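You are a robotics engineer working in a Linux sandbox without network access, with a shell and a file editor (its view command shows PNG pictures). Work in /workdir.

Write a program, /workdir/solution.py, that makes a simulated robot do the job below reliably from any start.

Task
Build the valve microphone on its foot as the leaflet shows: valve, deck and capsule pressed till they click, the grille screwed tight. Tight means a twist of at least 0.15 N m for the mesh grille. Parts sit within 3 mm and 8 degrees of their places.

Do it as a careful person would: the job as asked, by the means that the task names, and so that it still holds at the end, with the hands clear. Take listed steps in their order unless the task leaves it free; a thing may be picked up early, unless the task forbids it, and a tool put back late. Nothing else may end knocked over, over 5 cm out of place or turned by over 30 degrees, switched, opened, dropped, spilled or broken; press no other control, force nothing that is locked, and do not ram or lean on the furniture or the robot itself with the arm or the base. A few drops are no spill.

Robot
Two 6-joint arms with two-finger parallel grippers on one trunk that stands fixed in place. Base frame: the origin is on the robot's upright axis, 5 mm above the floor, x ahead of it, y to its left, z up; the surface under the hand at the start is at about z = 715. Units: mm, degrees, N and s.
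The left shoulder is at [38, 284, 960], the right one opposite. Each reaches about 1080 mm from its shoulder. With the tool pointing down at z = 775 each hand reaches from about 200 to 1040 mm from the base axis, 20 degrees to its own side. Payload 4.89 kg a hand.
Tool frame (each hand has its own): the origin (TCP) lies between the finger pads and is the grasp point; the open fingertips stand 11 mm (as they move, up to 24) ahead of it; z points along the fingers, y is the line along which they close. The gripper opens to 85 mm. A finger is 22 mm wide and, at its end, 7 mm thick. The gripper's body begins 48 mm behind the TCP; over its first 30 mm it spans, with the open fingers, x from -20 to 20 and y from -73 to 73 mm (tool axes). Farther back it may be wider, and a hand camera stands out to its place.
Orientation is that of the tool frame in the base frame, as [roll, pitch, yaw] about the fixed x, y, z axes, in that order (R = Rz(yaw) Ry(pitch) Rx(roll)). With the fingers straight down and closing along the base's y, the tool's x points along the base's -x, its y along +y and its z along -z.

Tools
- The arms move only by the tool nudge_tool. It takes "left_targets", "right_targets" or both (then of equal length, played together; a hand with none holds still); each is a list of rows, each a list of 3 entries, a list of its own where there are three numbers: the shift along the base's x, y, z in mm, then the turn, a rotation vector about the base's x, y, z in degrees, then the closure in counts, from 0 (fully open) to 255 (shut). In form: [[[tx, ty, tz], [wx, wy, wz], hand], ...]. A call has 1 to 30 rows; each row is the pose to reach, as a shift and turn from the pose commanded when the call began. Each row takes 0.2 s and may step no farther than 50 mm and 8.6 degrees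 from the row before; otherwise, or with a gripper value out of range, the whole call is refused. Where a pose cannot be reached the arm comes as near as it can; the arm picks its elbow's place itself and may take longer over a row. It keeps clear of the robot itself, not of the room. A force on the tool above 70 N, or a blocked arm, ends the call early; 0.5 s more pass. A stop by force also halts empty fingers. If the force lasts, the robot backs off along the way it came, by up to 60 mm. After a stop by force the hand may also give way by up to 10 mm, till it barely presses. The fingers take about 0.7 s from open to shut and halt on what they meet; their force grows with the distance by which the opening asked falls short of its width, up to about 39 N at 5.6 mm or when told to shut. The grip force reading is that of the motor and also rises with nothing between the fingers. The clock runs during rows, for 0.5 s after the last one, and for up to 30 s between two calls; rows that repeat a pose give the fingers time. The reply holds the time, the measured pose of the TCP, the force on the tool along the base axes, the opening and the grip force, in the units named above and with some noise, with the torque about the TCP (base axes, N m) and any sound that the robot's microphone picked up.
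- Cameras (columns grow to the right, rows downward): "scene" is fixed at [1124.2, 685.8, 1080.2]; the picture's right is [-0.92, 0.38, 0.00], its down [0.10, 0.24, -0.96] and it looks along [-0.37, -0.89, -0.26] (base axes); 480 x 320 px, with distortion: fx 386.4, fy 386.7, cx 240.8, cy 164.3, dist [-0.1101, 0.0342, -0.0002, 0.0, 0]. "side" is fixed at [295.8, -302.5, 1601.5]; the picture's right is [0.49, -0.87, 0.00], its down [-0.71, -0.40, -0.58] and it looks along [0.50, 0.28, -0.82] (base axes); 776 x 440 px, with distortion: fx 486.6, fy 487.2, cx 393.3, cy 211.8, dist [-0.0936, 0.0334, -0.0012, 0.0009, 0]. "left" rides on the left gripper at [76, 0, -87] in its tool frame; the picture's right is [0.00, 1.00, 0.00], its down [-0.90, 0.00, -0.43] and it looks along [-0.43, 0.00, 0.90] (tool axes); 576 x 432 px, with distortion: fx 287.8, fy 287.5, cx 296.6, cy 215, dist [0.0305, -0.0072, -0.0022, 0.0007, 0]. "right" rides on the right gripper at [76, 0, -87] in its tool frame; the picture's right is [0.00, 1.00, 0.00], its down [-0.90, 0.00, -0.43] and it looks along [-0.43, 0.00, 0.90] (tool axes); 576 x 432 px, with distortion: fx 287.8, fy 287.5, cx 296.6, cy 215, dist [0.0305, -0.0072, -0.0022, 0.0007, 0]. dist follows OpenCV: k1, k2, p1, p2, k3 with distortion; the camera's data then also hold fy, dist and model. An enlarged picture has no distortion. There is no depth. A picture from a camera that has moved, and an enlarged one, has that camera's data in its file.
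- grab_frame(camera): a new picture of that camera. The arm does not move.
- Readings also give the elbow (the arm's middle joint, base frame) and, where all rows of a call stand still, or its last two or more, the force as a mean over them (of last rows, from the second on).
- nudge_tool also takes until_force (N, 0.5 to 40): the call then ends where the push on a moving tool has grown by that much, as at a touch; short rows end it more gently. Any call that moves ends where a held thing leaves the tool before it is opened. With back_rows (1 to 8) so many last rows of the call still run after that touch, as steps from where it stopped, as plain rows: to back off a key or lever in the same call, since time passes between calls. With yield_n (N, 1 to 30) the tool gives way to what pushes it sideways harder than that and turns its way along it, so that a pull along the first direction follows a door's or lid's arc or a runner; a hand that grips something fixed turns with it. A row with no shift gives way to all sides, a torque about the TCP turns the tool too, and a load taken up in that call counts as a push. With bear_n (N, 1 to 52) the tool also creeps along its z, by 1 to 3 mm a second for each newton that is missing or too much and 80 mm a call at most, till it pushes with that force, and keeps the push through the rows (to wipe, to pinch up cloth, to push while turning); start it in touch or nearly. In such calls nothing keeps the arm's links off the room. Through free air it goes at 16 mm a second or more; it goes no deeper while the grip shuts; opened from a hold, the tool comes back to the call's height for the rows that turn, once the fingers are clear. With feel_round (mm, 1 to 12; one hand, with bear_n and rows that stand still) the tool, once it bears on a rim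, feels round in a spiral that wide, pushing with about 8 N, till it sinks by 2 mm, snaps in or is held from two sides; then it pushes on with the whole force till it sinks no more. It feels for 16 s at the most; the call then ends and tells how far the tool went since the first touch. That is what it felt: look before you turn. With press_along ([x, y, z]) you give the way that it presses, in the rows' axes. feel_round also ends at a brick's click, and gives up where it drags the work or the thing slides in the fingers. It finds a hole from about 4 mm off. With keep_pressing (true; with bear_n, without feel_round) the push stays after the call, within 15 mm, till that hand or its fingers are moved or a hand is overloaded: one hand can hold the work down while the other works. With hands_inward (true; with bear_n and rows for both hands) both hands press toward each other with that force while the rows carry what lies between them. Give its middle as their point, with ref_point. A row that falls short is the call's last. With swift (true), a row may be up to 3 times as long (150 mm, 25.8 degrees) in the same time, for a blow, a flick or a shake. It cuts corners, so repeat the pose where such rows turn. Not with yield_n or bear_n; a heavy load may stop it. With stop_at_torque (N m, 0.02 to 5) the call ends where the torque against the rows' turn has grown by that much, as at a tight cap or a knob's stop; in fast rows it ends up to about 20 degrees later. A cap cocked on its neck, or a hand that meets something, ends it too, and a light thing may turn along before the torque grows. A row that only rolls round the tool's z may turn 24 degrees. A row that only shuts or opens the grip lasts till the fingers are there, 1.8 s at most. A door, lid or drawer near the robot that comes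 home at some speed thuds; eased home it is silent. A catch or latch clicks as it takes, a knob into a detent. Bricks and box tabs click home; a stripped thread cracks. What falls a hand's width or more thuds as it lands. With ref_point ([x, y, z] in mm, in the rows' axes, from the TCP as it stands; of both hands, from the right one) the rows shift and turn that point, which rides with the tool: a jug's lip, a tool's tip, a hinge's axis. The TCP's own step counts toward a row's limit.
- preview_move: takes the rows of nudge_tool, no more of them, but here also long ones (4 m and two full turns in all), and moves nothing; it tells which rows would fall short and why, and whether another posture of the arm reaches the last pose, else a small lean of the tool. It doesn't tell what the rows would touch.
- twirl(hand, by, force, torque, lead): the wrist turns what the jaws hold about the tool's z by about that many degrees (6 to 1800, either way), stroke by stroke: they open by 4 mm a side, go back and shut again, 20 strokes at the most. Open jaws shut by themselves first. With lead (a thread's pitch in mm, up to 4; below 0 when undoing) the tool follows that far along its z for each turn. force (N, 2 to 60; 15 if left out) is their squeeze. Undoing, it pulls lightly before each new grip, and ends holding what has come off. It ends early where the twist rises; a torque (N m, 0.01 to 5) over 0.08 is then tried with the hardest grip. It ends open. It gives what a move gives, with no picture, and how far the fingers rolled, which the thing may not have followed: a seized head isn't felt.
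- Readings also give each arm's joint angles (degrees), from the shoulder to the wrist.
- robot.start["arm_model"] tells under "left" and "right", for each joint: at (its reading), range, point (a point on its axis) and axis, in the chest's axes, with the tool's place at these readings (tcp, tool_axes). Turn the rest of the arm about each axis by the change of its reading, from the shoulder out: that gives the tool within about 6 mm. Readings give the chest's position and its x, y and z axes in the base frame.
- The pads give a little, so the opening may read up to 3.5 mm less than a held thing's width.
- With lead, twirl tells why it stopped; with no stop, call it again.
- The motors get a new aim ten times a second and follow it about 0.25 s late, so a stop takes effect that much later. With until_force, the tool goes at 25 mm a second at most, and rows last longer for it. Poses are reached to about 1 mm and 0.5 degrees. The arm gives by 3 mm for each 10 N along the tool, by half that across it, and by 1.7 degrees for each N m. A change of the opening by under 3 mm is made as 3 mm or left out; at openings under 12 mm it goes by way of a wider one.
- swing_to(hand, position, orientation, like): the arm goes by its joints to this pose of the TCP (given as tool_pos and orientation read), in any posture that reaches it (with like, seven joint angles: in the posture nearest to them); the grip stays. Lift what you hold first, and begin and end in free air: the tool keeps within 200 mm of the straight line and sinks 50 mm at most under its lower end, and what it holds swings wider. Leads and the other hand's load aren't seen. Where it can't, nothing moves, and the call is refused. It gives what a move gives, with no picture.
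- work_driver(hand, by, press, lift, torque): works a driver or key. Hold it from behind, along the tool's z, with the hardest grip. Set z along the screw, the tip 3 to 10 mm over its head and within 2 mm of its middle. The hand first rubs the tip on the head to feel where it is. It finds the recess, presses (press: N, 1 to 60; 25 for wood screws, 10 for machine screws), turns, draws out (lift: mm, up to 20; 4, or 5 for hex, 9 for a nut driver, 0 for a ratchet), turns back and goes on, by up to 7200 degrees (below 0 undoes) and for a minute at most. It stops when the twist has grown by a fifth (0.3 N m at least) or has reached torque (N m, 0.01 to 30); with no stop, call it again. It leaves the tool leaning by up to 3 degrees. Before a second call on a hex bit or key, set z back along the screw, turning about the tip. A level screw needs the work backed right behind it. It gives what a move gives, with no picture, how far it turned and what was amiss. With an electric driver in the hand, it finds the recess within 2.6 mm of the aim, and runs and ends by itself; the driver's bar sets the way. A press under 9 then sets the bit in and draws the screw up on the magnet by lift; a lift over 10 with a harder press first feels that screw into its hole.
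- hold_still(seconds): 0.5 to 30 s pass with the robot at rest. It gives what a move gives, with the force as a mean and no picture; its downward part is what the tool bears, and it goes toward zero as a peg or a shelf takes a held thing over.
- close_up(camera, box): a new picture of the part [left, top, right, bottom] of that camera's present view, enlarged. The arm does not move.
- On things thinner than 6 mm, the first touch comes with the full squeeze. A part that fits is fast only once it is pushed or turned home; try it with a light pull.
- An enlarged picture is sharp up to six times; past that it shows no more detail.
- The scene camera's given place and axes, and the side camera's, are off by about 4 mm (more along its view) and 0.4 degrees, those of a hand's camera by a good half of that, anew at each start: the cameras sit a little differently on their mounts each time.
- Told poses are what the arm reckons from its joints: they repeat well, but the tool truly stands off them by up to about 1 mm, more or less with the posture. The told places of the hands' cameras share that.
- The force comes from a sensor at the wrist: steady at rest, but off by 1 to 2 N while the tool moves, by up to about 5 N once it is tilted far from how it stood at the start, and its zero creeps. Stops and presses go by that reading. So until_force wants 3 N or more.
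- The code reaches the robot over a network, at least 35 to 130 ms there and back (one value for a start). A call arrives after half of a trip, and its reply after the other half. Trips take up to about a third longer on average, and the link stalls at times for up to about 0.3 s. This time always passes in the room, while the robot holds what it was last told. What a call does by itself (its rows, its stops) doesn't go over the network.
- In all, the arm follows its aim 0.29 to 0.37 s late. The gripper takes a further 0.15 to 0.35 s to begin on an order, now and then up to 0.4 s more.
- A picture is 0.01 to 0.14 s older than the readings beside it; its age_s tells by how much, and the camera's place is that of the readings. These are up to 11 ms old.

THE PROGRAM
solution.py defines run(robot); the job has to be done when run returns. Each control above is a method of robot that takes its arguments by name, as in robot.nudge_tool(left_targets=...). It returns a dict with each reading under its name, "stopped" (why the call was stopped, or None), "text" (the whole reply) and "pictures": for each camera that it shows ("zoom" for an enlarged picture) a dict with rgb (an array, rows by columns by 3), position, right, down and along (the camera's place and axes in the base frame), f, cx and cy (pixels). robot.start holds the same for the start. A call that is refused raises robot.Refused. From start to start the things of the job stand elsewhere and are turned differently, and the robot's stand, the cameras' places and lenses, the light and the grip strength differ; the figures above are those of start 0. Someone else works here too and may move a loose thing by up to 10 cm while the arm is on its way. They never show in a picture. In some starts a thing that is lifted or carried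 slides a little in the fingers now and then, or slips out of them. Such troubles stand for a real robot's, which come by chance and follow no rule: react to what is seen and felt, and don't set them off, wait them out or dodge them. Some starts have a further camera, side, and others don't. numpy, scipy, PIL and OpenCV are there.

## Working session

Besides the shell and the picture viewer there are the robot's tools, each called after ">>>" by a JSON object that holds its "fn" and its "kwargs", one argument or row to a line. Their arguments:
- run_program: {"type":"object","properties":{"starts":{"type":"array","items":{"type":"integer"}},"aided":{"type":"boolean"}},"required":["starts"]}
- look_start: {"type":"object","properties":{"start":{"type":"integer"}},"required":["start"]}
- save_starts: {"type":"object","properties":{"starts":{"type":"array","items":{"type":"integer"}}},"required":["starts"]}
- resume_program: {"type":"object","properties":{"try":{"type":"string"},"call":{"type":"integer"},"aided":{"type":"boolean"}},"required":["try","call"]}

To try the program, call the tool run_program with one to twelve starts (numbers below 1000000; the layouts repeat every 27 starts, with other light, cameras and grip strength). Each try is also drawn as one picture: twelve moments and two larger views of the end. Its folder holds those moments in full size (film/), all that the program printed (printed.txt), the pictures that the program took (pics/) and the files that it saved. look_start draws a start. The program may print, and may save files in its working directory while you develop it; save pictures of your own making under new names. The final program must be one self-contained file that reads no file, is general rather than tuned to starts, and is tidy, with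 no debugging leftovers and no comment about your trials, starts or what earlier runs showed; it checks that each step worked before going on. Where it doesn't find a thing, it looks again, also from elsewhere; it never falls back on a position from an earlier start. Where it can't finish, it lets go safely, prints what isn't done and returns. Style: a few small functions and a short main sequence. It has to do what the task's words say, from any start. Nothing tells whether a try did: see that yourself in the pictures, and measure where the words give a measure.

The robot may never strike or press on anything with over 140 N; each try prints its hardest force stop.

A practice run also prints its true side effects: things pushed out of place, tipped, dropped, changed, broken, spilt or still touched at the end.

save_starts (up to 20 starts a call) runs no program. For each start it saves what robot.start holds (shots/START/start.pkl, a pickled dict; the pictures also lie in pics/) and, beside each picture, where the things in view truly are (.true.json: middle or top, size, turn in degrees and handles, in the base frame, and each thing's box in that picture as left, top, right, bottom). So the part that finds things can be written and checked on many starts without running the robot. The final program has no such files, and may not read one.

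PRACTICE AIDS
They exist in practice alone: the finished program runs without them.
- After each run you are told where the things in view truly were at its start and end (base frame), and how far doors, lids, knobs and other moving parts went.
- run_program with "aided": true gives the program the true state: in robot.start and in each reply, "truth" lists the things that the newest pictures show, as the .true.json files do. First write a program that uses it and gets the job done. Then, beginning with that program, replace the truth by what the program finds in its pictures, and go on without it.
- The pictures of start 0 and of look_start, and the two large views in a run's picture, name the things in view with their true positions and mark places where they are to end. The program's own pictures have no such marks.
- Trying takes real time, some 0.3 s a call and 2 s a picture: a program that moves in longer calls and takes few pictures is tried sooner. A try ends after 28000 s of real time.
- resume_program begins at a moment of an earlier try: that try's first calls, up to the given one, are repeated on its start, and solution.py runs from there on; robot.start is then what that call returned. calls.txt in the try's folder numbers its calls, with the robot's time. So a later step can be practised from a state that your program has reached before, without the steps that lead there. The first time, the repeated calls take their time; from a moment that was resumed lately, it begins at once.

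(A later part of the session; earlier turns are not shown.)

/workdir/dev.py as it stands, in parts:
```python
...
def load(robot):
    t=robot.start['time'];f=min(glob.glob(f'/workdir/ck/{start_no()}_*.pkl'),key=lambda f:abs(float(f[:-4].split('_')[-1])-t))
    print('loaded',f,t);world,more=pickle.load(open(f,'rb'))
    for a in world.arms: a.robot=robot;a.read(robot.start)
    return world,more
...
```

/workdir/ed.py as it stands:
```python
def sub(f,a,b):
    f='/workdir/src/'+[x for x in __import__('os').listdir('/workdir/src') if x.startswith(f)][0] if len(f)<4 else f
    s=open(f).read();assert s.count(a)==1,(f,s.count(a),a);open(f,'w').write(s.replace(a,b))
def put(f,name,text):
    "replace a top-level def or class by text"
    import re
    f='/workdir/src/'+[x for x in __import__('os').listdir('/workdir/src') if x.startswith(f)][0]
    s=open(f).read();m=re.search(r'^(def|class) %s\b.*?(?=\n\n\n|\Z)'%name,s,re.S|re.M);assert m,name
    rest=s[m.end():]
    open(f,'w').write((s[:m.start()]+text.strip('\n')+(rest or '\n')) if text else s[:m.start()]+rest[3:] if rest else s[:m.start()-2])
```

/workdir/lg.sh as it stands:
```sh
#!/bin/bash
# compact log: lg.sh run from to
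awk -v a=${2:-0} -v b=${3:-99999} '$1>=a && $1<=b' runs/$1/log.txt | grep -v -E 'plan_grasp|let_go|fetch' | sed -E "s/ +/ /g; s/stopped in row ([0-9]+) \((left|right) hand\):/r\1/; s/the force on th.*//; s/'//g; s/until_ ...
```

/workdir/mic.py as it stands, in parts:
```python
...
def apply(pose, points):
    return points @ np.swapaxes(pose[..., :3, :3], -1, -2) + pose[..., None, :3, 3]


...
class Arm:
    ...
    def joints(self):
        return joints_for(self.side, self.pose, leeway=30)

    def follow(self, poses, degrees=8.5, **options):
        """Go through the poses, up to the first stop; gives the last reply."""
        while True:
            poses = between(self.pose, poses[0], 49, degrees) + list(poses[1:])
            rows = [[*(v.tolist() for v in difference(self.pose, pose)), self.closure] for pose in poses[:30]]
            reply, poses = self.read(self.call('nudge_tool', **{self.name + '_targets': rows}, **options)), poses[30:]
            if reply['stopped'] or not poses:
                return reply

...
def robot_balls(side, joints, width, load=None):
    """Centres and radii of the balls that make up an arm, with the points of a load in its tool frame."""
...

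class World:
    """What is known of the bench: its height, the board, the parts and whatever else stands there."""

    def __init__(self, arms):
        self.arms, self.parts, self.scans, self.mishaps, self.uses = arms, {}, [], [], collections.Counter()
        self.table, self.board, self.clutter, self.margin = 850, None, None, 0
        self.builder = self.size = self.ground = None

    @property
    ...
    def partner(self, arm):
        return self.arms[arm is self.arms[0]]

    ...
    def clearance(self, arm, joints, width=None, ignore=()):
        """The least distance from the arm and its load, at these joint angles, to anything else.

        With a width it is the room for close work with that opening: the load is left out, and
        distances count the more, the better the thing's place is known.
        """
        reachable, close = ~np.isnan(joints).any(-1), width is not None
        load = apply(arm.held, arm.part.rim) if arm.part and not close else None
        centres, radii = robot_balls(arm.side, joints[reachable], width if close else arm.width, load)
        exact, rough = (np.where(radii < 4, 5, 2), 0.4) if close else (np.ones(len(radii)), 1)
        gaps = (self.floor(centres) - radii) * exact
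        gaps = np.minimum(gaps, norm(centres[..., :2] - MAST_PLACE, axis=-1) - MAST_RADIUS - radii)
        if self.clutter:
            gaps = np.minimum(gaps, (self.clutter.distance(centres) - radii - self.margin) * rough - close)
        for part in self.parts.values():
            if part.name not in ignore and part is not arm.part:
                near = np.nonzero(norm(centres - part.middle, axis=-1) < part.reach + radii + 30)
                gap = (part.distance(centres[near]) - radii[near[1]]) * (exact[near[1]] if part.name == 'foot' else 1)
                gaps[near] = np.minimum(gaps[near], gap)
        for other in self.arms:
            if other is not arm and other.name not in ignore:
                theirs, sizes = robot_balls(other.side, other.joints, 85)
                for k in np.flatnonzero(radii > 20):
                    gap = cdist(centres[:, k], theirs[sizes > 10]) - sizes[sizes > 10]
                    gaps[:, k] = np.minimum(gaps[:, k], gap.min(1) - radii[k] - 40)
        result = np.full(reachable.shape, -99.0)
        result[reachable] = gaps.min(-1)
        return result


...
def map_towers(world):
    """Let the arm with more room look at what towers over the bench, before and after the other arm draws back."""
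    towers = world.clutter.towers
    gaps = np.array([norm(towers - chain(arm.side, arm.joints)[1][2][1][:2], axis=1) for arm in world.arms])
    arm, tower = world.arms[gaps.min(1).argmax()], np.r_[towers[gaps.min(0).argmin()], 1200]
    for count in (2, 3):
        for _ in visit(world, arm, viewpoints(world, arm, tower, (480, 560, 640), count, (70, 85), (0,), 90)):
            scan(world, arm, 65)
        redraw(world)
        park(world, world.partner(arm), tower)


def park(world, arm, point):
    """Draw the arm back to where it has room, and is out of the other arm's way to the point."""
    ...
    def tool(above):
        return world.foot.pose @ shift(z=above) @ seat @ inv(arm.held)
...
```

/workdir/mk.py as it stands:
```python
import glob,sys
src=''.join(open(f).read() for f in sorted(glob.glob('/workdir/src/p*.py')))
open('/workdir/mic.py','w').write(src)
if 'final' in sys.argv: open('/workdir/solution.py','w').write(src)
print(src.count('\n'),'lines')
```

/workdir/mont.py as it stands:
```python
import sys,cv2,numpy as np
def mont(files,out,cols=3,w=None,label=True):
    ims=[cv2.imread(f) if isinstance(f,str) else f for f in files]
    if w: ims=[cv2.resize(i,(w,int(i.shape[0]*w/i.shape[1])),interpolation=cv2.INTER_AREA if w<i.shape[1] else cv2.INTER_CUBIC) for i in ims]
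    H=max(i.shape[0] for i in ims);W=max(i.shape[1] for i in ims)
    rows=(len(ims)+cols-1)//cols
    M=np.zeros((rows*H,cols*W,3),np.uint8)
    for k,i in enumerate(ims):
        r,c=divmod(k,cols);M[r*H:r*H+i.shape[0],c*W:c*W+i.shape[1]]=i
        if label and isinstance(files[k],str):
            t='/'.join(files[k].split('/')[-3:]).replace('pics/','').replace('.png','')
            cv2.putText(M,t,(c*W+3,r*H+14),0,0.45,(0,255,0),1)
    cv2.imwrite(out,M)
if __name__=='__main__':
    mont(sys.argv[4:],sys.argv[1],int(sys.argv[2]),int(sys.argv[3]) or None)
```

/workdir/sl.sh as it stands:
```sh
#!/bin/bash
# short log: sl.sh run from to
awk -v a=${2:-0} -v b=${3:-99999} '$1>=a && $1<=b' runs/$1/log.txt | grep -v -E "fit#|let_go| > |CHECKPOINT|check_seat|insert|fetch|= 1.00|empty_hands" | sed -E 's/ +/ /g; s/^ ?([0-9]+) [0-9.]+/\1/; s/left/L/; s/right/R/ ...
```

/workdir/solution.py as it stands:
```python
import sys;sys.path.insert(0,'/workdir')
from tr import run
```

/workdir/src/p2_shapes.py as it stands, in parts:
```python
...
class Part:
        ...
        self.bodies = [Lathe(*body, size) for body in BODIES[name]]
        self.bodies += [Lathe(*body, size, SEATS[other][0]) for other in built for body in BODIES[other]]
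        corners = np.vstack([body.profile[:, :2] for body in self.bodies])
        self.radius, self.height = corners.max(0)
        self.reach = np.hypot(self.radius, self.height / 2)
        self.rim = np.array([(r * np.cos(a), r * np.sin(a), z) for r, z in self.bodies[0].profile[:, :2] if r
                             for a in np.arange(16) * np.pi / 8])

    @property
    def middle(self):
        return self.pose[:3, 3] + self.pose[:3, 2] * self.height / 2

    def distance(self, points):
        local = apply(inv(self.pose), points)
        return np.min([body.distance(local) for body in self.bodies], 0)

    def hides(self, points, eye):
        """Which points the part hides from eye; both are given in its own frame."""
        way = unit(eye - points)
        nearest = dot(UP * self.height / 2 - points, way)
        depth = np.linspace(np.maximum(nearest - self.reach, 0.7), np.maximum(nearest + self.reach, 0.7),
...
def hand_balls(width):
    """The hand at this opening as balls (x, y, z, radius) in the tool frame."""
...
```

>>> {"fn": "run_program", "kwargs": {
  "starts": [27,28,30,31,33,35,37,39,41,43]
}}

```text
start 27: the program ran to its end; ended at 893 s after 515 calls; force stops 0; side effects: none; picture: runs/071_start27/film.png
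truly, at the start (base frame, mm): transformer can middle [974.0, 111.0, 727.0], turned -136.0 degrees; round circuit card middle [714.0, 28.0, 723.0], turned -38.0 degrees; trim ring middle [582.0, -246.0, 721.0], turned 54.0 degrees; body tube middle [667.0, -282.0, 760.0], turned 162.0 degrees; foam windscreen middle [829.0, -211.0, 755.0], turned -53.0 degrees; miniature valve middle [884.0, 16.0, 751.0], turned -134.0 degrees; capsule deck middle [877.0, 109.0, 736.0], turned 45.0 degrees; microphone capsule middle [996.0, 10.0, 737.0], turned 98.0 degrees; mesh grille middle [642.0, -57.0, 747.0], turned 158.0 degrees; yellow duster middle [724.0, -417.0, 733.0], its own corners [[660.0, -485.0, 716.0], [721.0, -399.0, 716.0], [838.0, -393.0, 716.0], [715.0, -520.0, 716.0]], 30% lying open; coiled lead middle [828.0, -610.0, 1125.0], turned -44.0 degrees; microphone foot middle [813.0, -59.0, 799.0], turned -134.0 degrees; microphone job board middle [831.0, -76.0, 721.0], turned -134.0 degrees
truly, at the end (base frame, mm): transformer can middle [812.0, -60.0, 792.0], turned -100.0 degrees; round circuit card middle [813.0, -60.0, 812.0], turned -134.0 degrees; trim ring middle [813.0, -59.0, 779.0], turned 149.0 degrees; body tube middle [813.0, -60.0, 830.0], turned 161.0 degrees; foam windscreen middle [813.0, -60.0, 918.0], turned -52.0 degrees; miniature valve middle [813.0, -60.0, 831.0], turned -107.0 degrees; capsule deck middle [813.0, -60.0, 874.0], turned 45.0 degrees; microphone capsule middle [813.0, -60.0, 886.0], turned 70.0 degrees; mesh grille middle [813.0, -60.0, 902.0], turned -147.0 degrees; coiled lead middle [828.0, -610.0, 1125.0], turned -44.0 degrees; yellow duster middle [724.0, -417.0, 733.0], its own corners [[660.0, -485.0, 716.0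], [721.0, -399.0, 716.0], [838.0, -393.0, 716.0], [715.0, -520.0, 716.0]], 30% lying open
built 9 t 893.4 real 974 gril@407 foam@480 MB 253

start 28: the program ran to its end; ended at 863 s after 522 calls; force stops 0; side effects: none; picture: runs/071_start28/film.png
truly, at the start (base frame, mm): transformer can middle [813.0, 196.0, 737.0], turned -18.0 degrees; round circuit card middle [833.0, -7.0, 745.0], turned 118.0 degrees; trim ring middle [636.0, 220.0, 731.0], turned -92.0 degrees; body tube middle [629.0, 13.0, 779.0], turned -67.0 degrees; foam windscreen middle [574.0, 105.0, 752.0], turned 130.0 degrees; miniature valve middle [934.0, 96.0, 761.0], turned -178.0 degrees; capsule deck middle [958.0, -66.0, 735.0], turned 86.0 degrees; microphone capsule middle [919.0, 234.0, 736.0], turned 61.0 degrees; mesh grille middle [659.0, 106.0, 763.0], turned -98.0 degrees; coiled lead middle [454.0, -313.0, 1136.0], turned -88.0 degrees; yellow duster middle [514.0, -102.0, 744.0], its own corners [[420.0, -107.0, 727.0], [525.0, -87.0, 727.0], [613.0, -164.0, 727.0], [436.0, -170.0, 727.0]], 30% lying open; microphone foot middle [827.0, 92.0, 804.0], turned -178.0 degrees; microphone job board middle [828.0, 67.0, 732.0], turned -178.0 degrees
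truly, at the end (base frame, mm): transformer can middle [828.0, 91.0, 798.0], turned 67.0 degrees; round circuit card middle [828.0, 91.0, 816.0], turned 1.0 degrees; trim ring middle [828.0, 92.0, 786.0], turned -117.0 degrees; body tube middle [828.0, 91.0, 832.0], turned -67.0 degrees; foam windscreen middle [828.0, 91.0, 912.0], turned 125.0 degrees; miniature valve middle [828.0, 91.0, 834.0], turned -153.0 degrees; capsule deck middle [828.0, 92.0, 872.0], turned -178.0 degrees; microphone capsule middle [828.0, 92.0, 883.0], turned 59.0 degrees; mesh grille middle [828.0, 92.0, 898.0], turned -33.0 degrees; coiled lead middle [454.0, -313.0, 1136.0], turned -88.0 degrees
Mishap: the foam did not go home
built 9 t 862.9 real 934 gril@376 foam@453 MB 251

start 30: the program ran to its end; ended at 1041 s after 681 calls; force stops 0; side effects: none; picture: runs/071_start30/film.png
truly, at the start (base frame, mm): transformer can middle [679.0, -178.0, 737.0], turned -49.0 degrees; round circuit card middle [740.0, 139.0, 739.0], turned 80.0 degrees; trim ring middle [591.0, 90.0, 743.0], turned -126.0 degrees; body tube middle [506.0, -44.0, 769.0], turned 90.0 degrees; foam windscreen middle [664.0, -79.0, 764.0], turned 154.0 degrees; miniature valve middle [874.0, 36.0, 761.0], turned -174.0 degrees; capsule deck middle [945.0, 78.0, 747.0], turned 35.0 degrees; microphone capsule middle [888.0, -99.0, 748.0], turned -89.0 degrees; mesh grille middle [517.0, 53.0, 757.0], turned 97.0 degrees; coiled lead middle [423.0, -408.0, 1135.0], turned -84.0 degrees; yellow duster middle [468.0, -193.0, 743.0], its own corners [[375.0, -204.0, 726.0], [477.0, -178.0, 726.0], [571.0, -248.0, 726.0], [394.0, -267.0, 726.0]], 30% lying open; microphone foot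 middle [766.0, 24.0, 807.0], turned -174.0 degrees; microphone job board middle [769.0, -2.0, 731.0], turned -174.0 degrees
truly, at the end (base frame, mm): transformer can middle [765.0, 23.0, 801.0], turned 57.0 degrees; round circuit card middle [765.0, 23.0, 820.0], turned -173.0 degrees; trim ring middle [766.0, 23.0, 788.0], turned -77.0 degrees; body tube middle [765.0, 24.0, 837.0], turned 92.0 degrees; foam windscreen middle [765.0, 23.0, 923.0], turned 154.0 degrees; miniature valve middle [765.0, 23.0, 839.0], turned -31.0 degrees; capsule deck middle [765.0, 23.0, 880.0], turned 6.0 degrees; microphone capsule middle [765.0, 23.0, 892.0], turned -94.0 degrees; mesh grille middle [765.0, 23.0, 907.0], turned -40.0 degrees; coiled lead middle [423.0, -408.0, 1135.0], turned -84.0 degrees; yellow duster middle [468.0, -193.0, 743.0], its own corners [[375.0, -204.0, 726.0], [477.0, -178.0, 726.0], [571.0, -248.0, 726.0], [394.0, -267.0, 726.0]], 30% lying open
Mishap: the ring has been moved
Mishap: the ring does not sit in the fingers as it should
built 9 t 1041.1 real 1191 gril@567 foam@648 MB 296

start 31: the program ran to its end; ended at 1071 s after 667 calls; force stops 1, the hardest at 104 N; side effects: none; picture: runs/071_start31/film.png
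truly, at the start (base frame, mm): transformer can middle [959.0, -487.0, 733.0], turned -7.0 degrees; round circuit card middle [796.0, -172.0, 729.0], turned 115.0 degrees; trim ring middle [684.0, -398.0, 740.0], turned 102.0 degrees; body tube middle [548.0, -258.0, 765.0], turned -103.0 degrees; foam windscreen middle [639.0, -167.0, 749.0], turned 94.0 degrees; miniature valve middle [915.0, -320.0, 757.0], turned 174.0 degrees; capsule deck middle [1023.0, -261.0, 744.0], turned 25.0 degrees; microphone capsule middle [989.0, -411.0, 744.0], turned -7.0 degrees; mesh grille middle [613.0, -351.0, 760.0], turned 111.0 degrees; coiled lead middle [376.0, -654.0, 1132.0], turned -96.0 degrees; yellow duster middle [466.0, -454.0, 740.0], its own corners [[373.0, -445.0, 723.0], [479.0, -441.0, 723.0], [555.0, -530.0, 723.0], [379.0, -510.0, 723.0]], 30% lying open
truly, at the end (base frame, mm): transformer can middle [803.0, -308.0, 797.0], turned 60.0 degrees; round circuit card middle [803.0, -309.0, 815.0], turned 173.0 degrees; trim ring middle [803.0, -309.0, 785.0], turned 174.0 degrees; body tube middle [803.0, -309.0, 833.0], turned -123.0 degrees; foam windscreen middle [803.0, -309.0, 917.0], turned 94.0 degrees; miniature valve middle [803.0, -309.0, 834.0], turned -62.0 degrees; capsule deck middle [804.0, -309.0, 875.0], turned -8.0 degrees; microphone capsule middle [804.0, -309.0, 887.0], turned -10.0 degrees; mesh grille middle [804.0, -309.0, 902.0], turned 104.0 degrees; coiled lead middle [376.0, -654.0, 1132.0], turned -96.0 degrees; yellow duster middle [466.0, -454.0, 740.0], its own corners [[373.0, -445.0, 723.0], [479.0, -441.0, 723.0], [555.0, -530.0, 723.0], [379.0, -510.0, 723.0]], 30% lying open
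Mishap: stopped in row 8 (left hand): the force on the tool passed its limit at 104 N (the readings are from after the stop) (hand on the other arm); the commanded pose is now the measured one
Mishap: the deck has been moved
built 9 t 1070.5 real 1185 gril@555 foam@635 MB 297

start 33: the program ran to its end; ended at 1246 s after 776 calls; force stops 0; side effects: none; picture: runs/071_start33/film.png
truly, at the start (base frame, mm): transformer can middle [966.0, -173.0, 752.0], turned -83.0 degrees; round circuit card middle [962.0, -222.0, 749.0], turned -167.0 degrees; trim ring middle [498.0, -75.0, 734.0], turned -8.0 degrees; body tube middle [620.0, -146.0, 782.0], turned 153.0 degrees; foam windscreen middle [672.0, -38.0, 767.0], turned 104.0 degrees; miniature valve middle [910.0, -92.0, 764.0], turned 177.0 degrees; capsule deck middle [890.0, 43.0, 738.0], turned -170.0 degrees; microphone capsule middle [832.0, -189.0, 751.0], turned 1.0 degrees; mesh grille middle [497.0, -10.0, 754.0], turned 89.0 degrees; coiled lead middle [390.0, -450.0, 1139.0], turned -93.0 degrees; yellow duster middle [471.0, -245.0, 747.0], its own corners [[377.0, -241.0, 730.0], [483.0, -232.0, 730.0], [563.0, -318.0, 730.0], [386.0, -306.0, 730.0]], 30% lying open; microphone foot middle [802.0, -85.0, 807.0], turned 177.0 degrees
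truly, at the end (base frame, mm): transformer can middle [803.0, -86.0, 801.0], turned 27.0 degrees; round circuit card middle [803.0, -86.0, 818.0], turned -3.0 degrees; trim ring middle [802.0, -86.0, 789.0], turned -83.0 degrees; body tube middle [804.0, -85.0, 835.0], turned -169.0 degrees; foam windscreen middle [803.0, -85.0, 914.0], turned 32.0 degrees; miniature valve middle [803.0, -86.0, 836.0], turned -154.0 degrees; capsule deck middle [803.0, -86.0, 875.0], turned 175.0 degrees; microphone capsule middle [803.0, -86.0, 886.0], turned -3.0 degrees; mesh grille middle [803.0, -86.0, 900.0], turned 14.0 degrees; coiled lead middle [390.0, -450.0, 1139.0], turned -93.0 degrees
Mishap: the can slipped out of the fingers
Mishap: the foam slipped out of the fingers
built 9 t 1245.6 real 1393 gril@524 foam@642 MB 286

start 35: the program ran to its end; ended at 1040 s after 599 calls; force stops 0; side effects: none; picture: runs/071_start35/film.png
truly, at the start (base frame, mm): transformer can middle [864.0, -215.0, 725.0], turned -35.0 degrees; round circuit card middle [914.0, 26.0, 733.0], turned -69.0 degrees; trim ring middle [521.0, -26.0, 719.0], turned -4.0 degrees; body tube middle [567.0, -302.0, 736.0], turned 140.0 degrees; foam windscreen middle [669.0, -200.0, 751.0], turned -168.0 degrees; miniature valve middle [807.0, 16.0, 748.0], turned -131.0 degrees; capsule deck middle [968.0, -19.0, 735.0], turned 9.0 degrees; microphone capsule middle [866.0, 143.0, 723.0], turned 89.0 degrees; mesh grille middle [455.0, -115.0, 738.0], turned 105.0 degrees; yellow duster middle [663.0, -429.0, 732.0], its own corners [[602.0, -501.0, 715.0], [660.0, -411.0, 715.0], [776.0, -400.0, 715.0], [659.0, -533.0, 715.0]], 30% lying open; microphone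 foot middle [735.0, -67.0, 789.0], turned -131.0 degrees; microphone job board middle [755.0, -84.0, 720.0], turned -131.0 degrees; coiled lead middle [776.0, -618.0, 1124.0], turned -41.0 degrees
truly, at the end (base frame, mm): transformer can middle [736.0, -67.0, 783.0], turned 54.0 degrees; round circuit card middle [736.0, -68.0, 800.0], turned 49.0 degrees; trim ring middle [736.0, -68.0, 772.0], turned -6.0 degrees; body tube middle [735.0, -67.0, 816.0], turned 155.0 degrees; foam windscreen middle [736.0, -67.0, 893.0], turned -165.0 degrees; miniature valve middle [736.0, -68.0, 818.0], turned -55.0 degrees; capsule deck middle [736.0, -68.0, 854.0], turned 47.0 degrees; microphone capsule middle [736.0, -68.0, 865.0], turned 90.0 degrees; mesh grille middle [736.0, -68.0, 879.0], turned -2.0 degrees; coiled lead middle [776.0, -618.0, 1124.0], turned -41.0 degrees
Mishap: the deck has been moved
built 9 t 1040.1 real 1159 gril@475 foam@566 MB 287

start 37: the program ran to its end; ended at 798 s after 485 calls; force stops 0; side effects: none; picture: runs/071_start37/film.png
truly, at the start (base frame, mm): transformer can middle [970.0, -45.0, 724.0], turned 116.0 degrees; round circuit card middle [960.0, 30.0, 720.0], turned -97.0 degrees; trim ring middle [549.0, -179.0, 730.0], turned -148.0 degrees; body tube middle [649.0, -283.0, 768.0], turned 77.0 degrees; foam windscreen middle [763.0, -223.0, 751.0], turned 59.0 degrees; miniature valve middle [798.0, 1.0, 748.0], turned -131.0 degrees; capsule deck middle [778.0, 174.0, 722.0], turned -82.0 degrees; microphone capsule middle [673.0, 30.0, 723.0], turned -97.0 degrees; mesh grille middle [658.0, -182.0, 750.0], turned 29.0 degrees; yellow duster middle [657.0, -441.0, 730.0], its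 own corners [[597.0, -513.0, 714.0], [654.0, -423.0, 714.0], [771.0, -411.0, 714.0], [654.0, -545.0, 714.0]], 30% lying open; microphone foot middle [729.0, -79.0, 793.0], turned -131.0 degrees; microphone job board middle [748.0, -96.0, 719.0], turned -131.0 degrees; coiled lead middle [771.0, -629.0, 1123.0], turned -41.0 degrees; microphone leaflet middle [1028.0, -286.0, 845.0], turned -127.0 degrees; capsule holder middle [875.0, -65.0, 730.0], turned -131.0 degrees
truly, at the end (base frame, mm): transformer can middle [728.0, -81.0, 787.0], turned -161.0 degrees; round circuit card middle [729.0, -81.0, 805.0], turned -132.0 degrees; trim ring middle [729.0, -81.0, 775.0], turned -145.0 degrees; body tube middle [729.0, -81.0, 822.0], turned 76.0 degrees; foam windscreen middle [728.0, -81.0, 906.0], turned 88.0 degrees; miniature valve middle [729.0, -81.0, 824.0], turned -130.0 degrees; capsule deck middle [729.0, -81.0, 864.0], turned -131.0 degrees; microphone capsule middle [729.0, -81.0, 876.0], turned -90.0 degrees; mesh grille middle [729.0, -81.0, 890.0], turned 9.0 degrees
built 9 t 798.2 real 905 gril@376 foam@452 MB 254

start 39: the program ran to its end; ended at 856 s after 506 calls; force stops 0; side effects: none; picture: runs/071_start39/film.png
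truly, at the start (base frame, mm): transformer can middle [1017.0, 273.0, 737.0], turned 33.0 degrees; round circuit card middle [759.0, 449.0, 734.0], turned -53.0 degrees; trim ring middle [619.0, 400.0, 732.0], turned -56.0 degrees; body tube middle [708.0, 166.0, 780.0], turned 22.0 degrees; foam windscreen middle [830.0, 204.0, 764.0], turned -139.0 degrees; miniature valve middle [897.0, 407.0, 761.0], turned -139.0 degrees; capsule deck middle [898.0, 183.0, 742.0], turned 57.0 degrees; microphone capsule middle [1017.0, 378.0, 748.0], turned -40.0 degrees; mesh grille middle [663.0, 235.0, 763.0], turned 109.0 degrees; coiled lead middle [784.0, -211.0, 1137.0], turned -49.0 degrees; yellow duster middle [698.0, -8.0, 745.0], its own corners [[628.0, -70.0, 728.0], [698.0, 10.0, 728.0], [815.0, 5.0, 728.0], [680.0, -111.0, 728.0]], 30% lying open; microphone foot middle [821.0, 340.0, 804.0], turned -139.0 degrees
truly, at the end (base frame, mm): transformer can middle [822.0, 339.0, 798.0], turned -159.0 degrees; round circuit card middle [822.0, 339.0, 815.0], turned 40.0 degrees; trim ring middle [822.0, 339.0, 786.0], turned -15.0 degrees; body tube middle [822.0, 338.0, 832.0], turned 70.0 degrees; foam windscreen middle [821.0, 339.0, 911.0], turned -130.0 degrees; miniature valve middle [822.0, 339.0, 833.0], turned 6.0 degrees; capsule deck middle [821.0, 339.0, 872.0], turned 39.0 degrees; microphone capsule middle [821.0, 339.0, 883.0], turned -41.0 degrees; mesh grille middle [821.0, 339.0, 897.0], turned -12.0 degrees; coiled lead middle [784.0, -211.0, 1137.0], turned -49.0 degrees
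built 9 t 856.0 real 922 gril@388 foam@472 MB 260

start 41: the program ran to its end; ended at 1323 s after 853 calls; force stops 0; side effects: none; picture: runs/071_start41/film.png
truly, at the start (base frame, mm): transformer can middle [996.0, -200.0, 736.0], turned -92.0 degrees; round circuit card middle [984.0, -56.0, 732.0], turned 87.0 degrees; trim ring middle [519.0, -225.0, 730.0], turned -39.0 degrees; body tube middle [639.0, -278.0, 780.0], turned -143.0 degrees; foam windscreen middle [576.0, -79.0, 759.0], turned -35.0 degrees; miniature valve middle [869.0, -180.0, 760.0], turned 178.0 degrees; capsule deck middle [860.0, -27.0, 734.0], turned 24.0 degrees; microphone capsule middle [950.0, -299.0, 747.0], turned 99.0 degrees; mesh grille middle [633.0, -173.0, 763.0], turned 163.0 degrees; coiled lead middle [367.0, -552.0, 1135.0], turned -92.0 degrees; yellow duster middle [444.0, -346.0, 743.0], its own corners [[350.0, -343.0, 726.0], [455.0, -332.0, 726.0], [537.0, -416.0, 726.0], [360.0, -408.0, 726.0]], 30% lying open; microphone foot middle [771.0, -176.0, 805.0], turned 178.0 degrees
truly, at the end (base frame, mm): transformer can middle [772.0, -177.0, 799.0], turned -60.0 degrees; round circuit card middle [772.0, -177.0, 818.0], turned 177.0 degrees; trim ring middle [772.0, -176.0, 787.0], turned -35.0 degrees; body tube middle [772.0, -176.0, 835.0], turned -130.0 degrees; foam windscreen middle [772.0, -177.0, 918.0], turned -149.0 degrees; miniature valve middle [772.0, -177.0, 836.0], turned -108.0 degrees; capsule deck middle [773.0, -177.0, 876.0], turned -5.0 degrees; microphone capsule middle [773.0, -177.0, 888.0], turned -101.0 degrees; mesh grille middle [773.0, -177.0, 903.0], turned -58.0 degrees; coiled lead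 middle [367.0, -552.0, 1135.0], turned -92.0 degrees; yellow duster middle [444.0, -346.0, 743.0], its own corners [[350.0, -343.0, 726.0], [455.0, -332.0, 726.0], [537.0, -416.0, 726.0], [360.0, -408.0, 726.0]], 30% lying open
Mishap: the capsule has been moved
Mishap: the foam slipped out of the fingers
built 9 t 1322.6 real 1668 gril@572 foam@749 MB 341

start 43: the program ran to its end; ended at 1116 s after 715 calls; force stops 0; side effects: none; picture: runs/071_start43/film.png
truly, at the start (base frame, mm): transformer can middle [966.0, -396.0, 751.0], turned -92.0 degrees; round circuit card middle [1040.0, -279.0, 735.0], turned -41.0 degrees; trim ring middle [639.0, -115.0, 733.0], turned 122.0 degrees; body tube middle [557.0, -308.0, 751.0], turned -93.0 degrees; foam windscreen middle [683.0, -360.0, 765.0], turned -173.0 degrees; miniature valve middle [910.0, -257.0, 762.0], turned 177.0 degrees; capsule deck middle [852.0, -129.0, 737.0], turned -121.0 degrees; microphone capsule middle [1043.0, -152.0, 738.0], turned -12.0 degrees; mesh grille middle [572.0, -222.0, 753.0], turned 168.0 degrees; coiled lead middle [396.0, -620.0, 1138.0], turned -93.0 degrees; yellow duster middle [477.0, -415.0, 746.0], its own corners [[383.0, -411.0, 729.0], [489.0, -402.0, 729.0], [569.0, -487.0, 729.0], [392.0, -476.0, 729.0]], 30% lying open
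truly, at the end (base frame, mm): transformer can middle [807.0, -251.0, 799.0], turned -11.0 degrees; round circuit card middle [807.0, -251.0, 817.0], turned -4.0 degrees; trim ring middle [807.0, -251.0, 788.0], turned -149.0 degrees; body tube middle [807.0, -251.0, 833.0], turned 10.0 degrees; foam windscreen middle [807.0, -252.0, 913.0], turned -159.0 degrees; miniature valve middle [807.0, -251.0, 835.0], turned -159.0 degrees; capsule deck middle [807.0, -251.0, 873.0], turned -3.0 degrees; microphone capsule middle [807.0, -251.0, 884.0], turned -89.0 degrees; mesh grille middle [807.0, -251.0, 898.0], turned 169.0 degrees; coiled lead middle [396.0, -620.0, 1138.0], turned -93.0 degrees; yellow duster middle [477.0, -415.0, 746.0], its own corners [[383.0, -411.0, 729.0], [489.0, -402.0, 729.0], [569.0, -487.0, 729.0], [392.0, -476.0, 729.0]], 30% lying open
Mishap: the fingers missed the capsule
Mishap: the foam did not go home
Mishap: the foam is not on the foot
built 9 t 1116.3 real 1193 gril@453 foam@531 MB 302
```

```bash
cd /workdir && sort -n /tmp/mem.log | tail -1; ./sl.sh 071_start31 | cut -c1-1100; grep -B6 -A4 "passed its limit" runs/071_start31/log.txt | cut -c1-170 | head -30; ls runs/071_start31/*.pkl
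```

```text
2626
6 map_bench|74 map_bench|148 find_foot|160 find_parts|210 R 1.0247393466204513 {'foot': [804.0, -308.0, 803.0], 'ring': [684.0, -399.0, 739.0], |211 ===== can|211 examine R can|216 pick R can 119/39 f0|223 set_down R|229 examine R can|234 pick R can 45/28 f1|242 lower R|254 way 1 ev 18|254 way -1 ev 16|255 way 1 ev 15|255 way -1 ev 11|256 ===== card|256 examine R card|262 pick R card 0/5 f1|270 lower R|284 ===== valve|284 examine R valve|290 pick R valve 0/6 f1|298 lower R|311 press R valve|324 ===== deck|324 examine R deck|330 pick R deck 22/12 f1|333 !! Lost the deck has been moved|337 find_parts|412 ===== deck|412 examine R deck|419 pick R deck 8/9 f1|427 show_underside R|431 lower R|443 press R deck|457 ===== capsule|457 examine R capsule|463 pick R capsule 8/10 f1|471 lower R|483 press R capsule|497 ===== ring|497 examine R ring|503 pick R ring 137/25 f1|511 lower R|526 ===== tube|526 examine R tube|532 pick R tube 0/8 f1|540 lower R|555 ===== grille|555 examine R grille|560 pick R grille 8/7 f1|568 lower R|580 screw R grille|635 ===== foam|635 examine R foam|641 pick R foam 0/7
   6    3.1  map_bench
  65   66.1  > r {} [474.8, -254.2, 1159.9] F [-0.3, -6.8, -4.1] M [0.1, 0.04, 0.05] w 84.8 stopped in row 8 (left hand): the force on the tool passed its limit at 104 N 
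  66   68.0  empty_hands
  74   72.3  map_bench
 148  148.5  find_foot
 160  200.4   fit#2 find_foot foot 4 0.71 [-0.52  0.67  1.96] [-0.01 -0.01  1.54] sw -0.00
runs/071_start31/w223.pkl
runs/071_start31/w333.pkl
```

```bash
cd /workdir && sed -n '44,76p' runs/071_start31/calls.txt | awk '{printf "%s %s %s|",$1,$2,substr($4,1,1)}'; echo; cat > t33.py <<'E'
from dev import *
w=pickle.load(open('runs/071_start31/w223.pkl','rb'))
for s in w.scans: print(s.view.tool[:3,3].round(),s.view.tool[:3,2],s.view.tool[:3,0])
print([(p[:3,3].round(),p[:3,2]) for p in w.mishaps[:2]])
E
python3 t33.py; python3 mont.py v/m1.png 2 700 $(ls runs/071_start31/film/* | head -2)
```

```text
44 41.5 c|45 42.7 n|46 42.7 c|47 43.9 n|48 44.0 c|49 45.7 n|50 48.7 n|51 53.0 n|52 53.2 c|53 54.4 n|54 54.5 c|55 55.6 n|56 55.7 c|57 57.4 n|58 59.2 n|59 59.2 c|60 60.4 n|61 60.5 c|62 61.6 n|63 61.7 c|64 63.4 n|65 66.1 n|66 68.0 n|67 69.0 n|68 69.9 n|69 70.9 n|70 71.0 c|71 71.0 c|72 72.3 n|73 72.4 c|74 72.5 c|75 76.7 n|76 76.8 c|
[472. -43. 993.] [-0. -0. -1.] [-0.81  0.58 -0.  ]
[ 513. -125. 1052.] [ 0.2  -0.35 -0.92] [-0.49  0.77 -0.4 ]
[ 456. -232. 1179.] [ 0.03 -0.85 -0.52] [ 0.01  0.52 -0.85]
[ 401. -392. 1029.] [-0. -0. -1.] [-0.95  0.31 -0.  ]
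[ 492. -377. 1088.] [ 0.4   0.05 -0.92] [-0.91 -0.05 -0.4 ]
[ 544. -268. 1215.] [ 0.71  0.47 -0.53] [-0.43 -0.31 -0.85]
[ 326. -224. 1292.] [ 0.25 -0.91 -0.34] [-0.09  0.33 -0.94]
[ 421. -201. 1194.] [-0.   -1.   -0.08] [ 0.    0.08 -1.  ]
[492.  21. 877.] [ 0. -0. -1.] [-0.87  0.5  -0.  ]
[542. -56. 935.] [ 0.24 -0.33 -0.91] [-0.57  0.71 -0.41]
[ 497. -168. 1062.] [ 0.13 -0.84 -0.52] [-0.06  0.52 -0.85]
[ 402. -387. 1029.] [ 0.  0. -1.] [-0.95  0.31 -0.  ]
[ 492. -373. 1088.] [ 0.4   0.06 -0.92] [-0.91 -0.07 -0.4 ]
[ 544. -263. 1215.] [ 0.71  0.48 -0.52] [-0.42 -0.31 -0.85]
[ 412. -211. 1193.] [ 0.   -1.   -0.09] [ 0.    0.09 -1.  ]
[ 296. -157. 1299.] [ 0.24 -0.91 -0.34] [-0.09  0.32 -0.94]
[ 277.  -80. 1308.] [ 0.24 -0.91 -0.34] [-0.09  0.33 -0.94]
[ 273.  -71. 1167.] [ 0.26 -0.96 -0.08] [-0.02  0.08 -1.  ]
[(array([ 421., -201., 1193.]), array([-0.  , -1.  , -0.08])), (array([ 400., -391., 1030.]), array([-0.01, -0.01, -1.  ]))]
```

```bash
cd /workdir && cat > e8.py <<'E'
from ed import *
sub('p5','''                theirs, sizes = robot_balls(other.side, other.joints, 85)
                for k in np.flatnonzero(radii > 20):
                    gap = cdist(centres[:, k], theirs[sizes > 10]) - sizes[sizes > 10]
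                    gaps[:, k] = np.minimum(gaps[:, k], gap.min(1) - radii[k] - 40)
''','''                theirs, sizes = robot_balls(other.side, other.joints, other.width, other.load)
                theirs, sizes = theirs[thinned(sizes)], sizes[thinned(sizes)]
                for k in thinned(radii):
                    gaps[:, k] = np.minimum(gaps[:, k], (cdist(centres[:, k], theirs) - sizes).min(1) - radii[k] - 40)
''')
sub('p5','''        load = apply(arm.held, arm.part.rim) if arm.part and not close else None
        centres, radii = robot_balls(arm.side, joints[reachable], width if close else arm.width, load)
''','''        width, load = (width, None) if close else (arm.width, arm.load)
        centres, radii = robot_balls(arm.side, joints[reachable], width, load)
''')
sub('p5','''class World:''','''def thinned(radii):
    """The indices of all large balls, and of some of the small ones."""
    return np.flatnonzero((radii > 12) | (np.arange(len(radii)) % 7 == 0))


class World:''')
sub('p1','''    def follow(self''','''    @property
    def load(self):
        return apply(self.held, self.part.rim) if self.part else None

    def follow(self''')
sub('p7','''        park(world, world.partner(arm), tower)
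''','''        for each in (arm, world.partner(arm)):
            park(world, each, tower)
''')
E
python3 e8.py; python3 mk.py; python3 - <<'E'
from dev import *
for wd in (0,20,50,85):
    b=hand_balls(wd);k=thinned(b[:,3]);print(len(b),len(k),(cdist(b[:,:3],b[k,:3])+b[:,3:]-b[k,3]).min(1).max())
E
echo; W=140 ./lg.sh 071_start28 470 522 | grep -v -E "check_seat (l|r)|CHECK"; echo;  W=140 ./lg.sh 071_start43 550 610 | grep -v -E "check_seat (l|r)|CHECK"
```

```text
1778 lines
259 43 23.079633729610844
255 43 28.30194339616981
255 43 28.30194339616981
251 43 26.476404589747453

 472 762.5 fit#168 check_foot foot 1 0.71 [0.61 0.03 0.05] [-0. -0. -0.24] sw 0.49
 475 763.7 fit#169 check_foot foot 1 0.72 [0.07 -0.03 0.02] [-0. -0. -0.1] sw 0.64
 477 766.5 > l {uf: 4} [827.6,91.6,956.6] F [-0.6,-0.2,0.5] M [0.03,-0.1,-0.02] w 48.5 r5 
 480 769.1 fit#170 check_seat foam 1 0.66 [-2.3 -2.87 -3.22] [1.92 -3.06 -0.] sw 0.43
 485 781.9 fit#172 check_seat foam 3 0.31 [-0.75 -0.33 -0.23] [1.36 -2.56 -0.] sw 0.42
 485 781.9 press left foam
 488 790.6 > l {uf: 4} [828.4,91.3,974.6] F [-1.1,0.3,0.9] M [-0.03,-0.16,-0.02] w 0.0 r20 the force on t
 489 793.3 > l {bear_n: 7} [829.4,92.1,970.7] F [0.7,1.5,4.7] M [0.05,-0.11,-0.01] w 0.0 
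 490 795.9 > l {bear_n: 5} [829.2,92.1,970.5] F [1.0,1.7,4.6] M [0.05,-0.11,-0.03] w 0.0 
 493 798.6 fit#173 check_seat foam 1 0.52 [-0.19 -1.49 4.15] [3.51 -1.49 0.] sw 0.23
 499 814.4 fit#175 check_seat foam 3 0.63 [-0.44 -1.21 1.2] [4.44 -1.93 -0.] sw 0.22
 499 814.4 empty_hands
 503 819.4 ===== foam
 503 819.4 press left foam
 506 829.0 > l {uf: 4} [828.7,91.6,961.3] F [-1.2,0.5,1.0] M [-0.09,-0.16,-0.03] w 0.0 r26 the force on t
 507 831.7 > l {bear_n: 7} [827.9,91.5,958.3] F [-0.8,0.1,5.5] M [0.0,-0.08,-0.02] w 0.0 
 508 834.3 > l {bear_n: 5} [827.9,91.5,958.6] F [-0.7,0.2,4.5] M [-0.01,-0.09,-0.02] w 0.0 
 511 837.6 fit#176 check_seat foam 1 0.41 [1.6 -1.23 1.38] [-1.17 3.4 -0.] sw 0.30
 517 853.5 fit#178 check_seat foam 3 0.44 [0.92 1.3 2.51] [-5.11 4.03 -0.] sw 0.36
 517 853.5 empty_hands

 550 882.0 fit#179 check_foot foot 1 0.71 [0.17 -0.06 0.] [0. -0. -0.12] sw 0.02
 553 883.3 fit#180 check_foot foot 1 0.74 [-0.34 0.12 0.01] [0. -0. -0.08] sw 0.08
 555 886.1 > r {uf: 4} [807.0,-250.9,957.9] F [-0.9,0.4,0.3] M [-0.06,-0.11,0.01] w 49.1 r5 the force on t
 558 888.9 fit#181 check_seat foam 1 0.41 [0.77 0.16 1.01] [-3.58 -4.34 0.] sw -0.05
 558 888.9 press right foam
 561 896.5 > r {uf: 4} [806.5,-250.6,981.0] F [-1.0,0.1,1.0] M [-0.04,-0.11,0.04] w 0.0 r18 the force on 
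 562 899.2 > r {bear_n: 7} [806.1,-250.9,980.9] F [-2.4,-0.3,7.3] M [-0.06,-0.07,0.0] w 0.0 
 563 901.9 > r {bear_n: 5} [806.3,-250.4,980.7] F [-1.5,0.1,5.6] M [-0.08,-0.01,0.0] w 0.0 
 566 904.6 fit#182 check_seat foam 1 0.53 [0.9 -0.55 -7.47] [-0.78 -2.36 -0.] sw -0.15
 570 911.8 fit#184 check_seat foam 3 0.35 [-0.71 0.28 3.96] [-0.39 -0.88 -0.] sw -0.76
 570 911.8 empty_hands
 574 918.2 ===== foam
 574 918.2 press right foam
 577 926.4 > r {uf: 4} [806.2,-250.9,980.7] F [-1.0,0.7,1.0] M [-0.12,-0.07,0.02] w 0.0 r19 the force on 
 578 929.0 > r {bear_n: 7} [805.9,-251.4,980.3] F [-2.5,0.3,6.6] M [-0.12,-0.1,0.0] w 0.0 
 579 931.7 > r {bear_n: 5} [805.8,-251.4,980.0] F [-2.5,-0.1,5.2] M [-0.08,-0.11,0.0] w 0.0 
 582 934.3 fit#185 check_seat foam 1 0.24 [-0.43 0.59 3.78] [-0.36 0.6 -0.] sw -0.03
 586 945.9 fit#187 check_seat foam 3 0.27 [-0.83 0.37 4.36] [0.16 -0.22 -0.] sw -0.43
 586 945.9 !! Lost the foam is not on the foot
 586 945.9 empty_hands
 590 951.1 seek_foot right
 603 985.2 fit#189 seek_foot foot 3 0.53 [-0.61 -0.01 -0.41] [-0. -0. 0.9] sw 0.08
 603 985.2 fit#191 seek_foot foot 3 0.55 [-0.01 0.01 -0.11] [0. -0. -2.28] sw 0.08
 603 985.2 find_parts
```

```bash
cd /workdir && python3 mont.py v/m1.png 4 420 runs/071_start28/dbg/{169,171,175,178}_*.jpg runs/071_start43/dbg/{180,181,184,187}_*.jpg;  W=140 ./lg.sh 071_start43 611 720 | grep -v -E "check_seat (l|r)|CHECK"; for n in 27 30 31 33 35 37 39 41; do echo $n; tac runs/071_start$n/log.txt | sed '/lower/q' | tac | grep -E " > |fit.*check_seat|press" | sed -E 's/ +/ /g; s/stopped.*//; s/until_force/uf/; s/ F .*//' | cut -c11-100; done
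```

```text
 678 1047.5 = 1.00
 678 1047.5 ===== foam
 678 1047.5 examine right foam
 684 1068.5 fit#193 examine foam 2 0.65 [0.99 -0.21 -3.87] [-1.78 -2.26 0.] sw 1.66
 684 1068.5 fit#195 examine foam 2 0.25 [-1.02 -0.2 6.89] [0.67 0.05 -0.] sw 1.38
 684 1068.5 fit#197 examine foam 2 0.71 [-0.01 -0.11 1.03] [-1.31 -1.19 0.] sw 0.88
 684 1068.5 pick right foam grip(tilt 0 cost 7) 1.00
 688 1079.1 fit#198 pick foam 1 0.90 [-0.06 -0.01 0.21] [-0.79 -1.53 -0.] sw 1.00
 688 1079.1 fit#200 pick foam 3 0.80 [0.05 0.04 0.56] [-0.74 -1.38 0.] sw 0.65
 693 1087.9 insert right
 693 1087.9 lower right
 697 1090.5 fit#201 check_foot foot 1 0.82 [-0.06 -0.35 -0.02] [0. -0. -0.16] sw -0.11
 700 1091.8 fit#202 check_foot foot 1 0.83 [0.01 -0.1 -0.] [0. -0. -0.15] sw -0.11
 705 1097.1 fit#203 check_seat foam 1 0.90 [-0.35 -1.02 3.69] [0.15 -0.12 -0.] sw 0.80
 706 1097.1 fit#204 check_seat foam 1 0.90 [-0.01 -0.11 0.04] [0.01 -0.01 0.] sw 0.66
 710 1105.8 fit#206 check_seat foam 3 0.89 [-0.22 -0.27 0.78] [-0.04 -0.02 -0.] sw 0.19
 710 1105.8 empty_hands
27
 fit#181 check_seat foam 1 0.78 [ 0.34 -0.32 -0.89] [-0.3 -0.17 -0. ] sw 0.01
 fit#182 check_seat foam 1 0.79 [ 0.03 0.01 -0.4 ] [-0.01 0.03 -0. ] sw 0.04
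30
3 fit#192 check_seat foam 1 0.85 [-0.37 -0.31 -0.9 ] [-0.11 0.09 -0. ] sw 0.21
3 fit#193 check_seat foam 1 0.86 [ 0.1 0. -0.35] [-0.01 -0.03 0. ] sw 0.24
31
8 > r {'uf': 4} [803.2, -308.0, 957.0]
6 fit#184 check_seat foam 1 0.83 [-0.45 -0.85 -2.26] [-0.26 0.04 -0. ] sw -0.25
6 fit#185 check_seat foam 1 0.84 [ 0.03 -0.05 -0.27] [-0.04 -0.01 -0. ] sw -0.17
33
3 fit#226 check_seat foam 1 0.85 [ 0.49 0.94 -0.72] [ 0.47 0.13 -0. ] sw -0.60
3 fit#227 check_seat foam 1 0.83 [-0.01 -0.06 -0.25] [ 0.01 0.02 -0. ] sw -0.53
35
2 fit#188 check_seat foam 1 0.84 [ 0.1 -0.03 -0.53] [-0.23 -0.31 -0. ] sw -0.27
2 fit#189 check_seat foam 1 0.83 [ 0.08 0.03 -0.2 ] [-0. 0.03 0. ] sw -0.26
37
 fit#170 check_seat foam 1 0.82 [-0.53 0.47 1.28] [0.23 0.11 0. ] sw 0.09
 fit#171 check_seat foam 1 0.82 [-0.07 0.03 0.04] [-0. 0.03 -0. ] sw -0.01
39
 > l {'uf': 4} [821.4, 339.0, 953.7]
 fit#181 check_seat foam 1 0.87 [-0.33 0.28 0.56] [ 0.59 -0.11 0. ] sw 0.24
 fit#182 check_seat foam 1 0.87 [ 0.08 0. -0.29] [0.04 0. 0. ] sw 0.22
41
2 > l {'uf': 4} [771.9, -175.3, 959.1]
3 fit#193 check_seat foam 1 0.85 [-0.23 0.56 0.88] [-0.02 0.21 0. ] sw -0.05
```

View /workdir/v/m1.png

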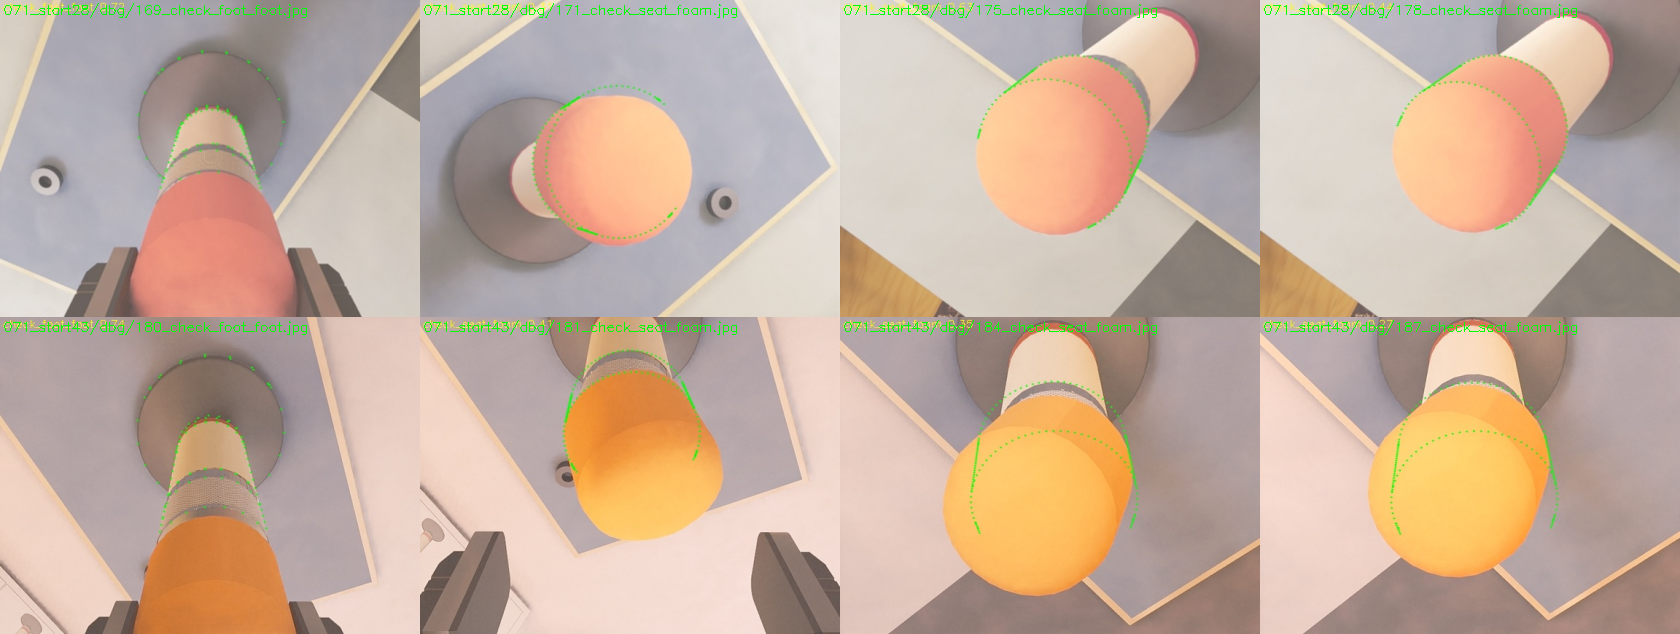

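```bash
cd /workdir && head -30 ex7.py; grep -n "foam" bak/c6/p9_job.py bak/c7/p9_job.py bak/c8/p9_job.py 2>/dev/null | cut -c1-190 | head -20; ls bak bak/c6
```

```text
import tr
from tr import *
def setup(robot,t):
    robot.start['pictures']=pickle.load(open('/workdir/shots/1/start.pkl','rb'))['pictures']
    robot=Proxy(robot)
    f=min(glob.glob(f'/workdir/ck/{start_no()}_*.pkl'),key=lambda f:abs(float(f[:-4].split('_')[-1])-t))
    w,_=pickle.load(open(f,'rb'))
    for a in w.arms: a.robot=robot;a.read(robot.start);a.closure=int(round((85-a.width)*3))
    arm=w.builder;g=w.parts['grille'];g.pose=shift(z=3)@seats(w,g)[0];arm.clicks_owed=1
    read=arm.read;H=[]
    def read2(r):
        H.extend(re.findall('heard:.*',r['text']));return read(r)
    arm.read=read2
    def say(tag,truth=True):
        t=''
        if truth:
            r=robot.grab_frame(camera='scene');T=r['truth'];T=T['things'] if isinstance(T,dict) else T
            t=' '.join(f"{short(x['name'])[:4]}{x.get('foot_top_z')}{x.get('yaw')}" for x in T if short(x['name']) in('deck','grille','tube','foot'))
        print(tag,*H,arm.pose[:3,3],arm.force,arm.torque[2],t,flush=True);H.clear()
    return w,arm,g,say
bak/c6/p9_job.py:47:    arm.open_to(grip.width - 5 if part.name == 'foam' else 0)
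bak/c6/p9_job.py:69:    elif part.name != 'foam':
bak/c6/p9_job.py:151:    short = {'grille': 6, 'foam': 25}.get(name, 2.5)
bak/c6/p9_job.py:282:    elif name == 'foam':
bak/c7/p9_job.py:49:    arm.open_to(grip.width - 5 if part.name == 'foam' else 0)
bak/c7/p9_job.py:70:    if part.name == 'foam':
bak/c7/p9_job.py:165:PROUD = collections.defaultdict(lambda: 2.5, grille=6.5, foam=35)
bak/c7/p9_job.py:310:    if name == 'foam' or arm.clicks_owed > 0:
bak/c7/p9_job.py:311:        press(world, arm, part, FOAM_FORCES if name == 'foam' else CLICK_FORCES)
bak/c8/p9_job.py:64:    arm.open_to(grip.width - 5 if part.name == 'foam' else 0)
bak/c8/p9_job.py:85:    if part.name == 'foam':
bak/c8/p9_job.py:188:PROUD = collections.defaultdict(float, valve=7.3, deck=2.5, capsule=2.5, grille=6.5, foam=35)
bak:
c10
c11
c6
c7
c8
c9
src_ctx4

bak/c6:
p1_base.py
p2_shapes.py
p3_fit.py
p4_stereo.py
p5_plan.py
p6_find.py
p7_survey.py
p8_grasp.py
p9_job.py
```

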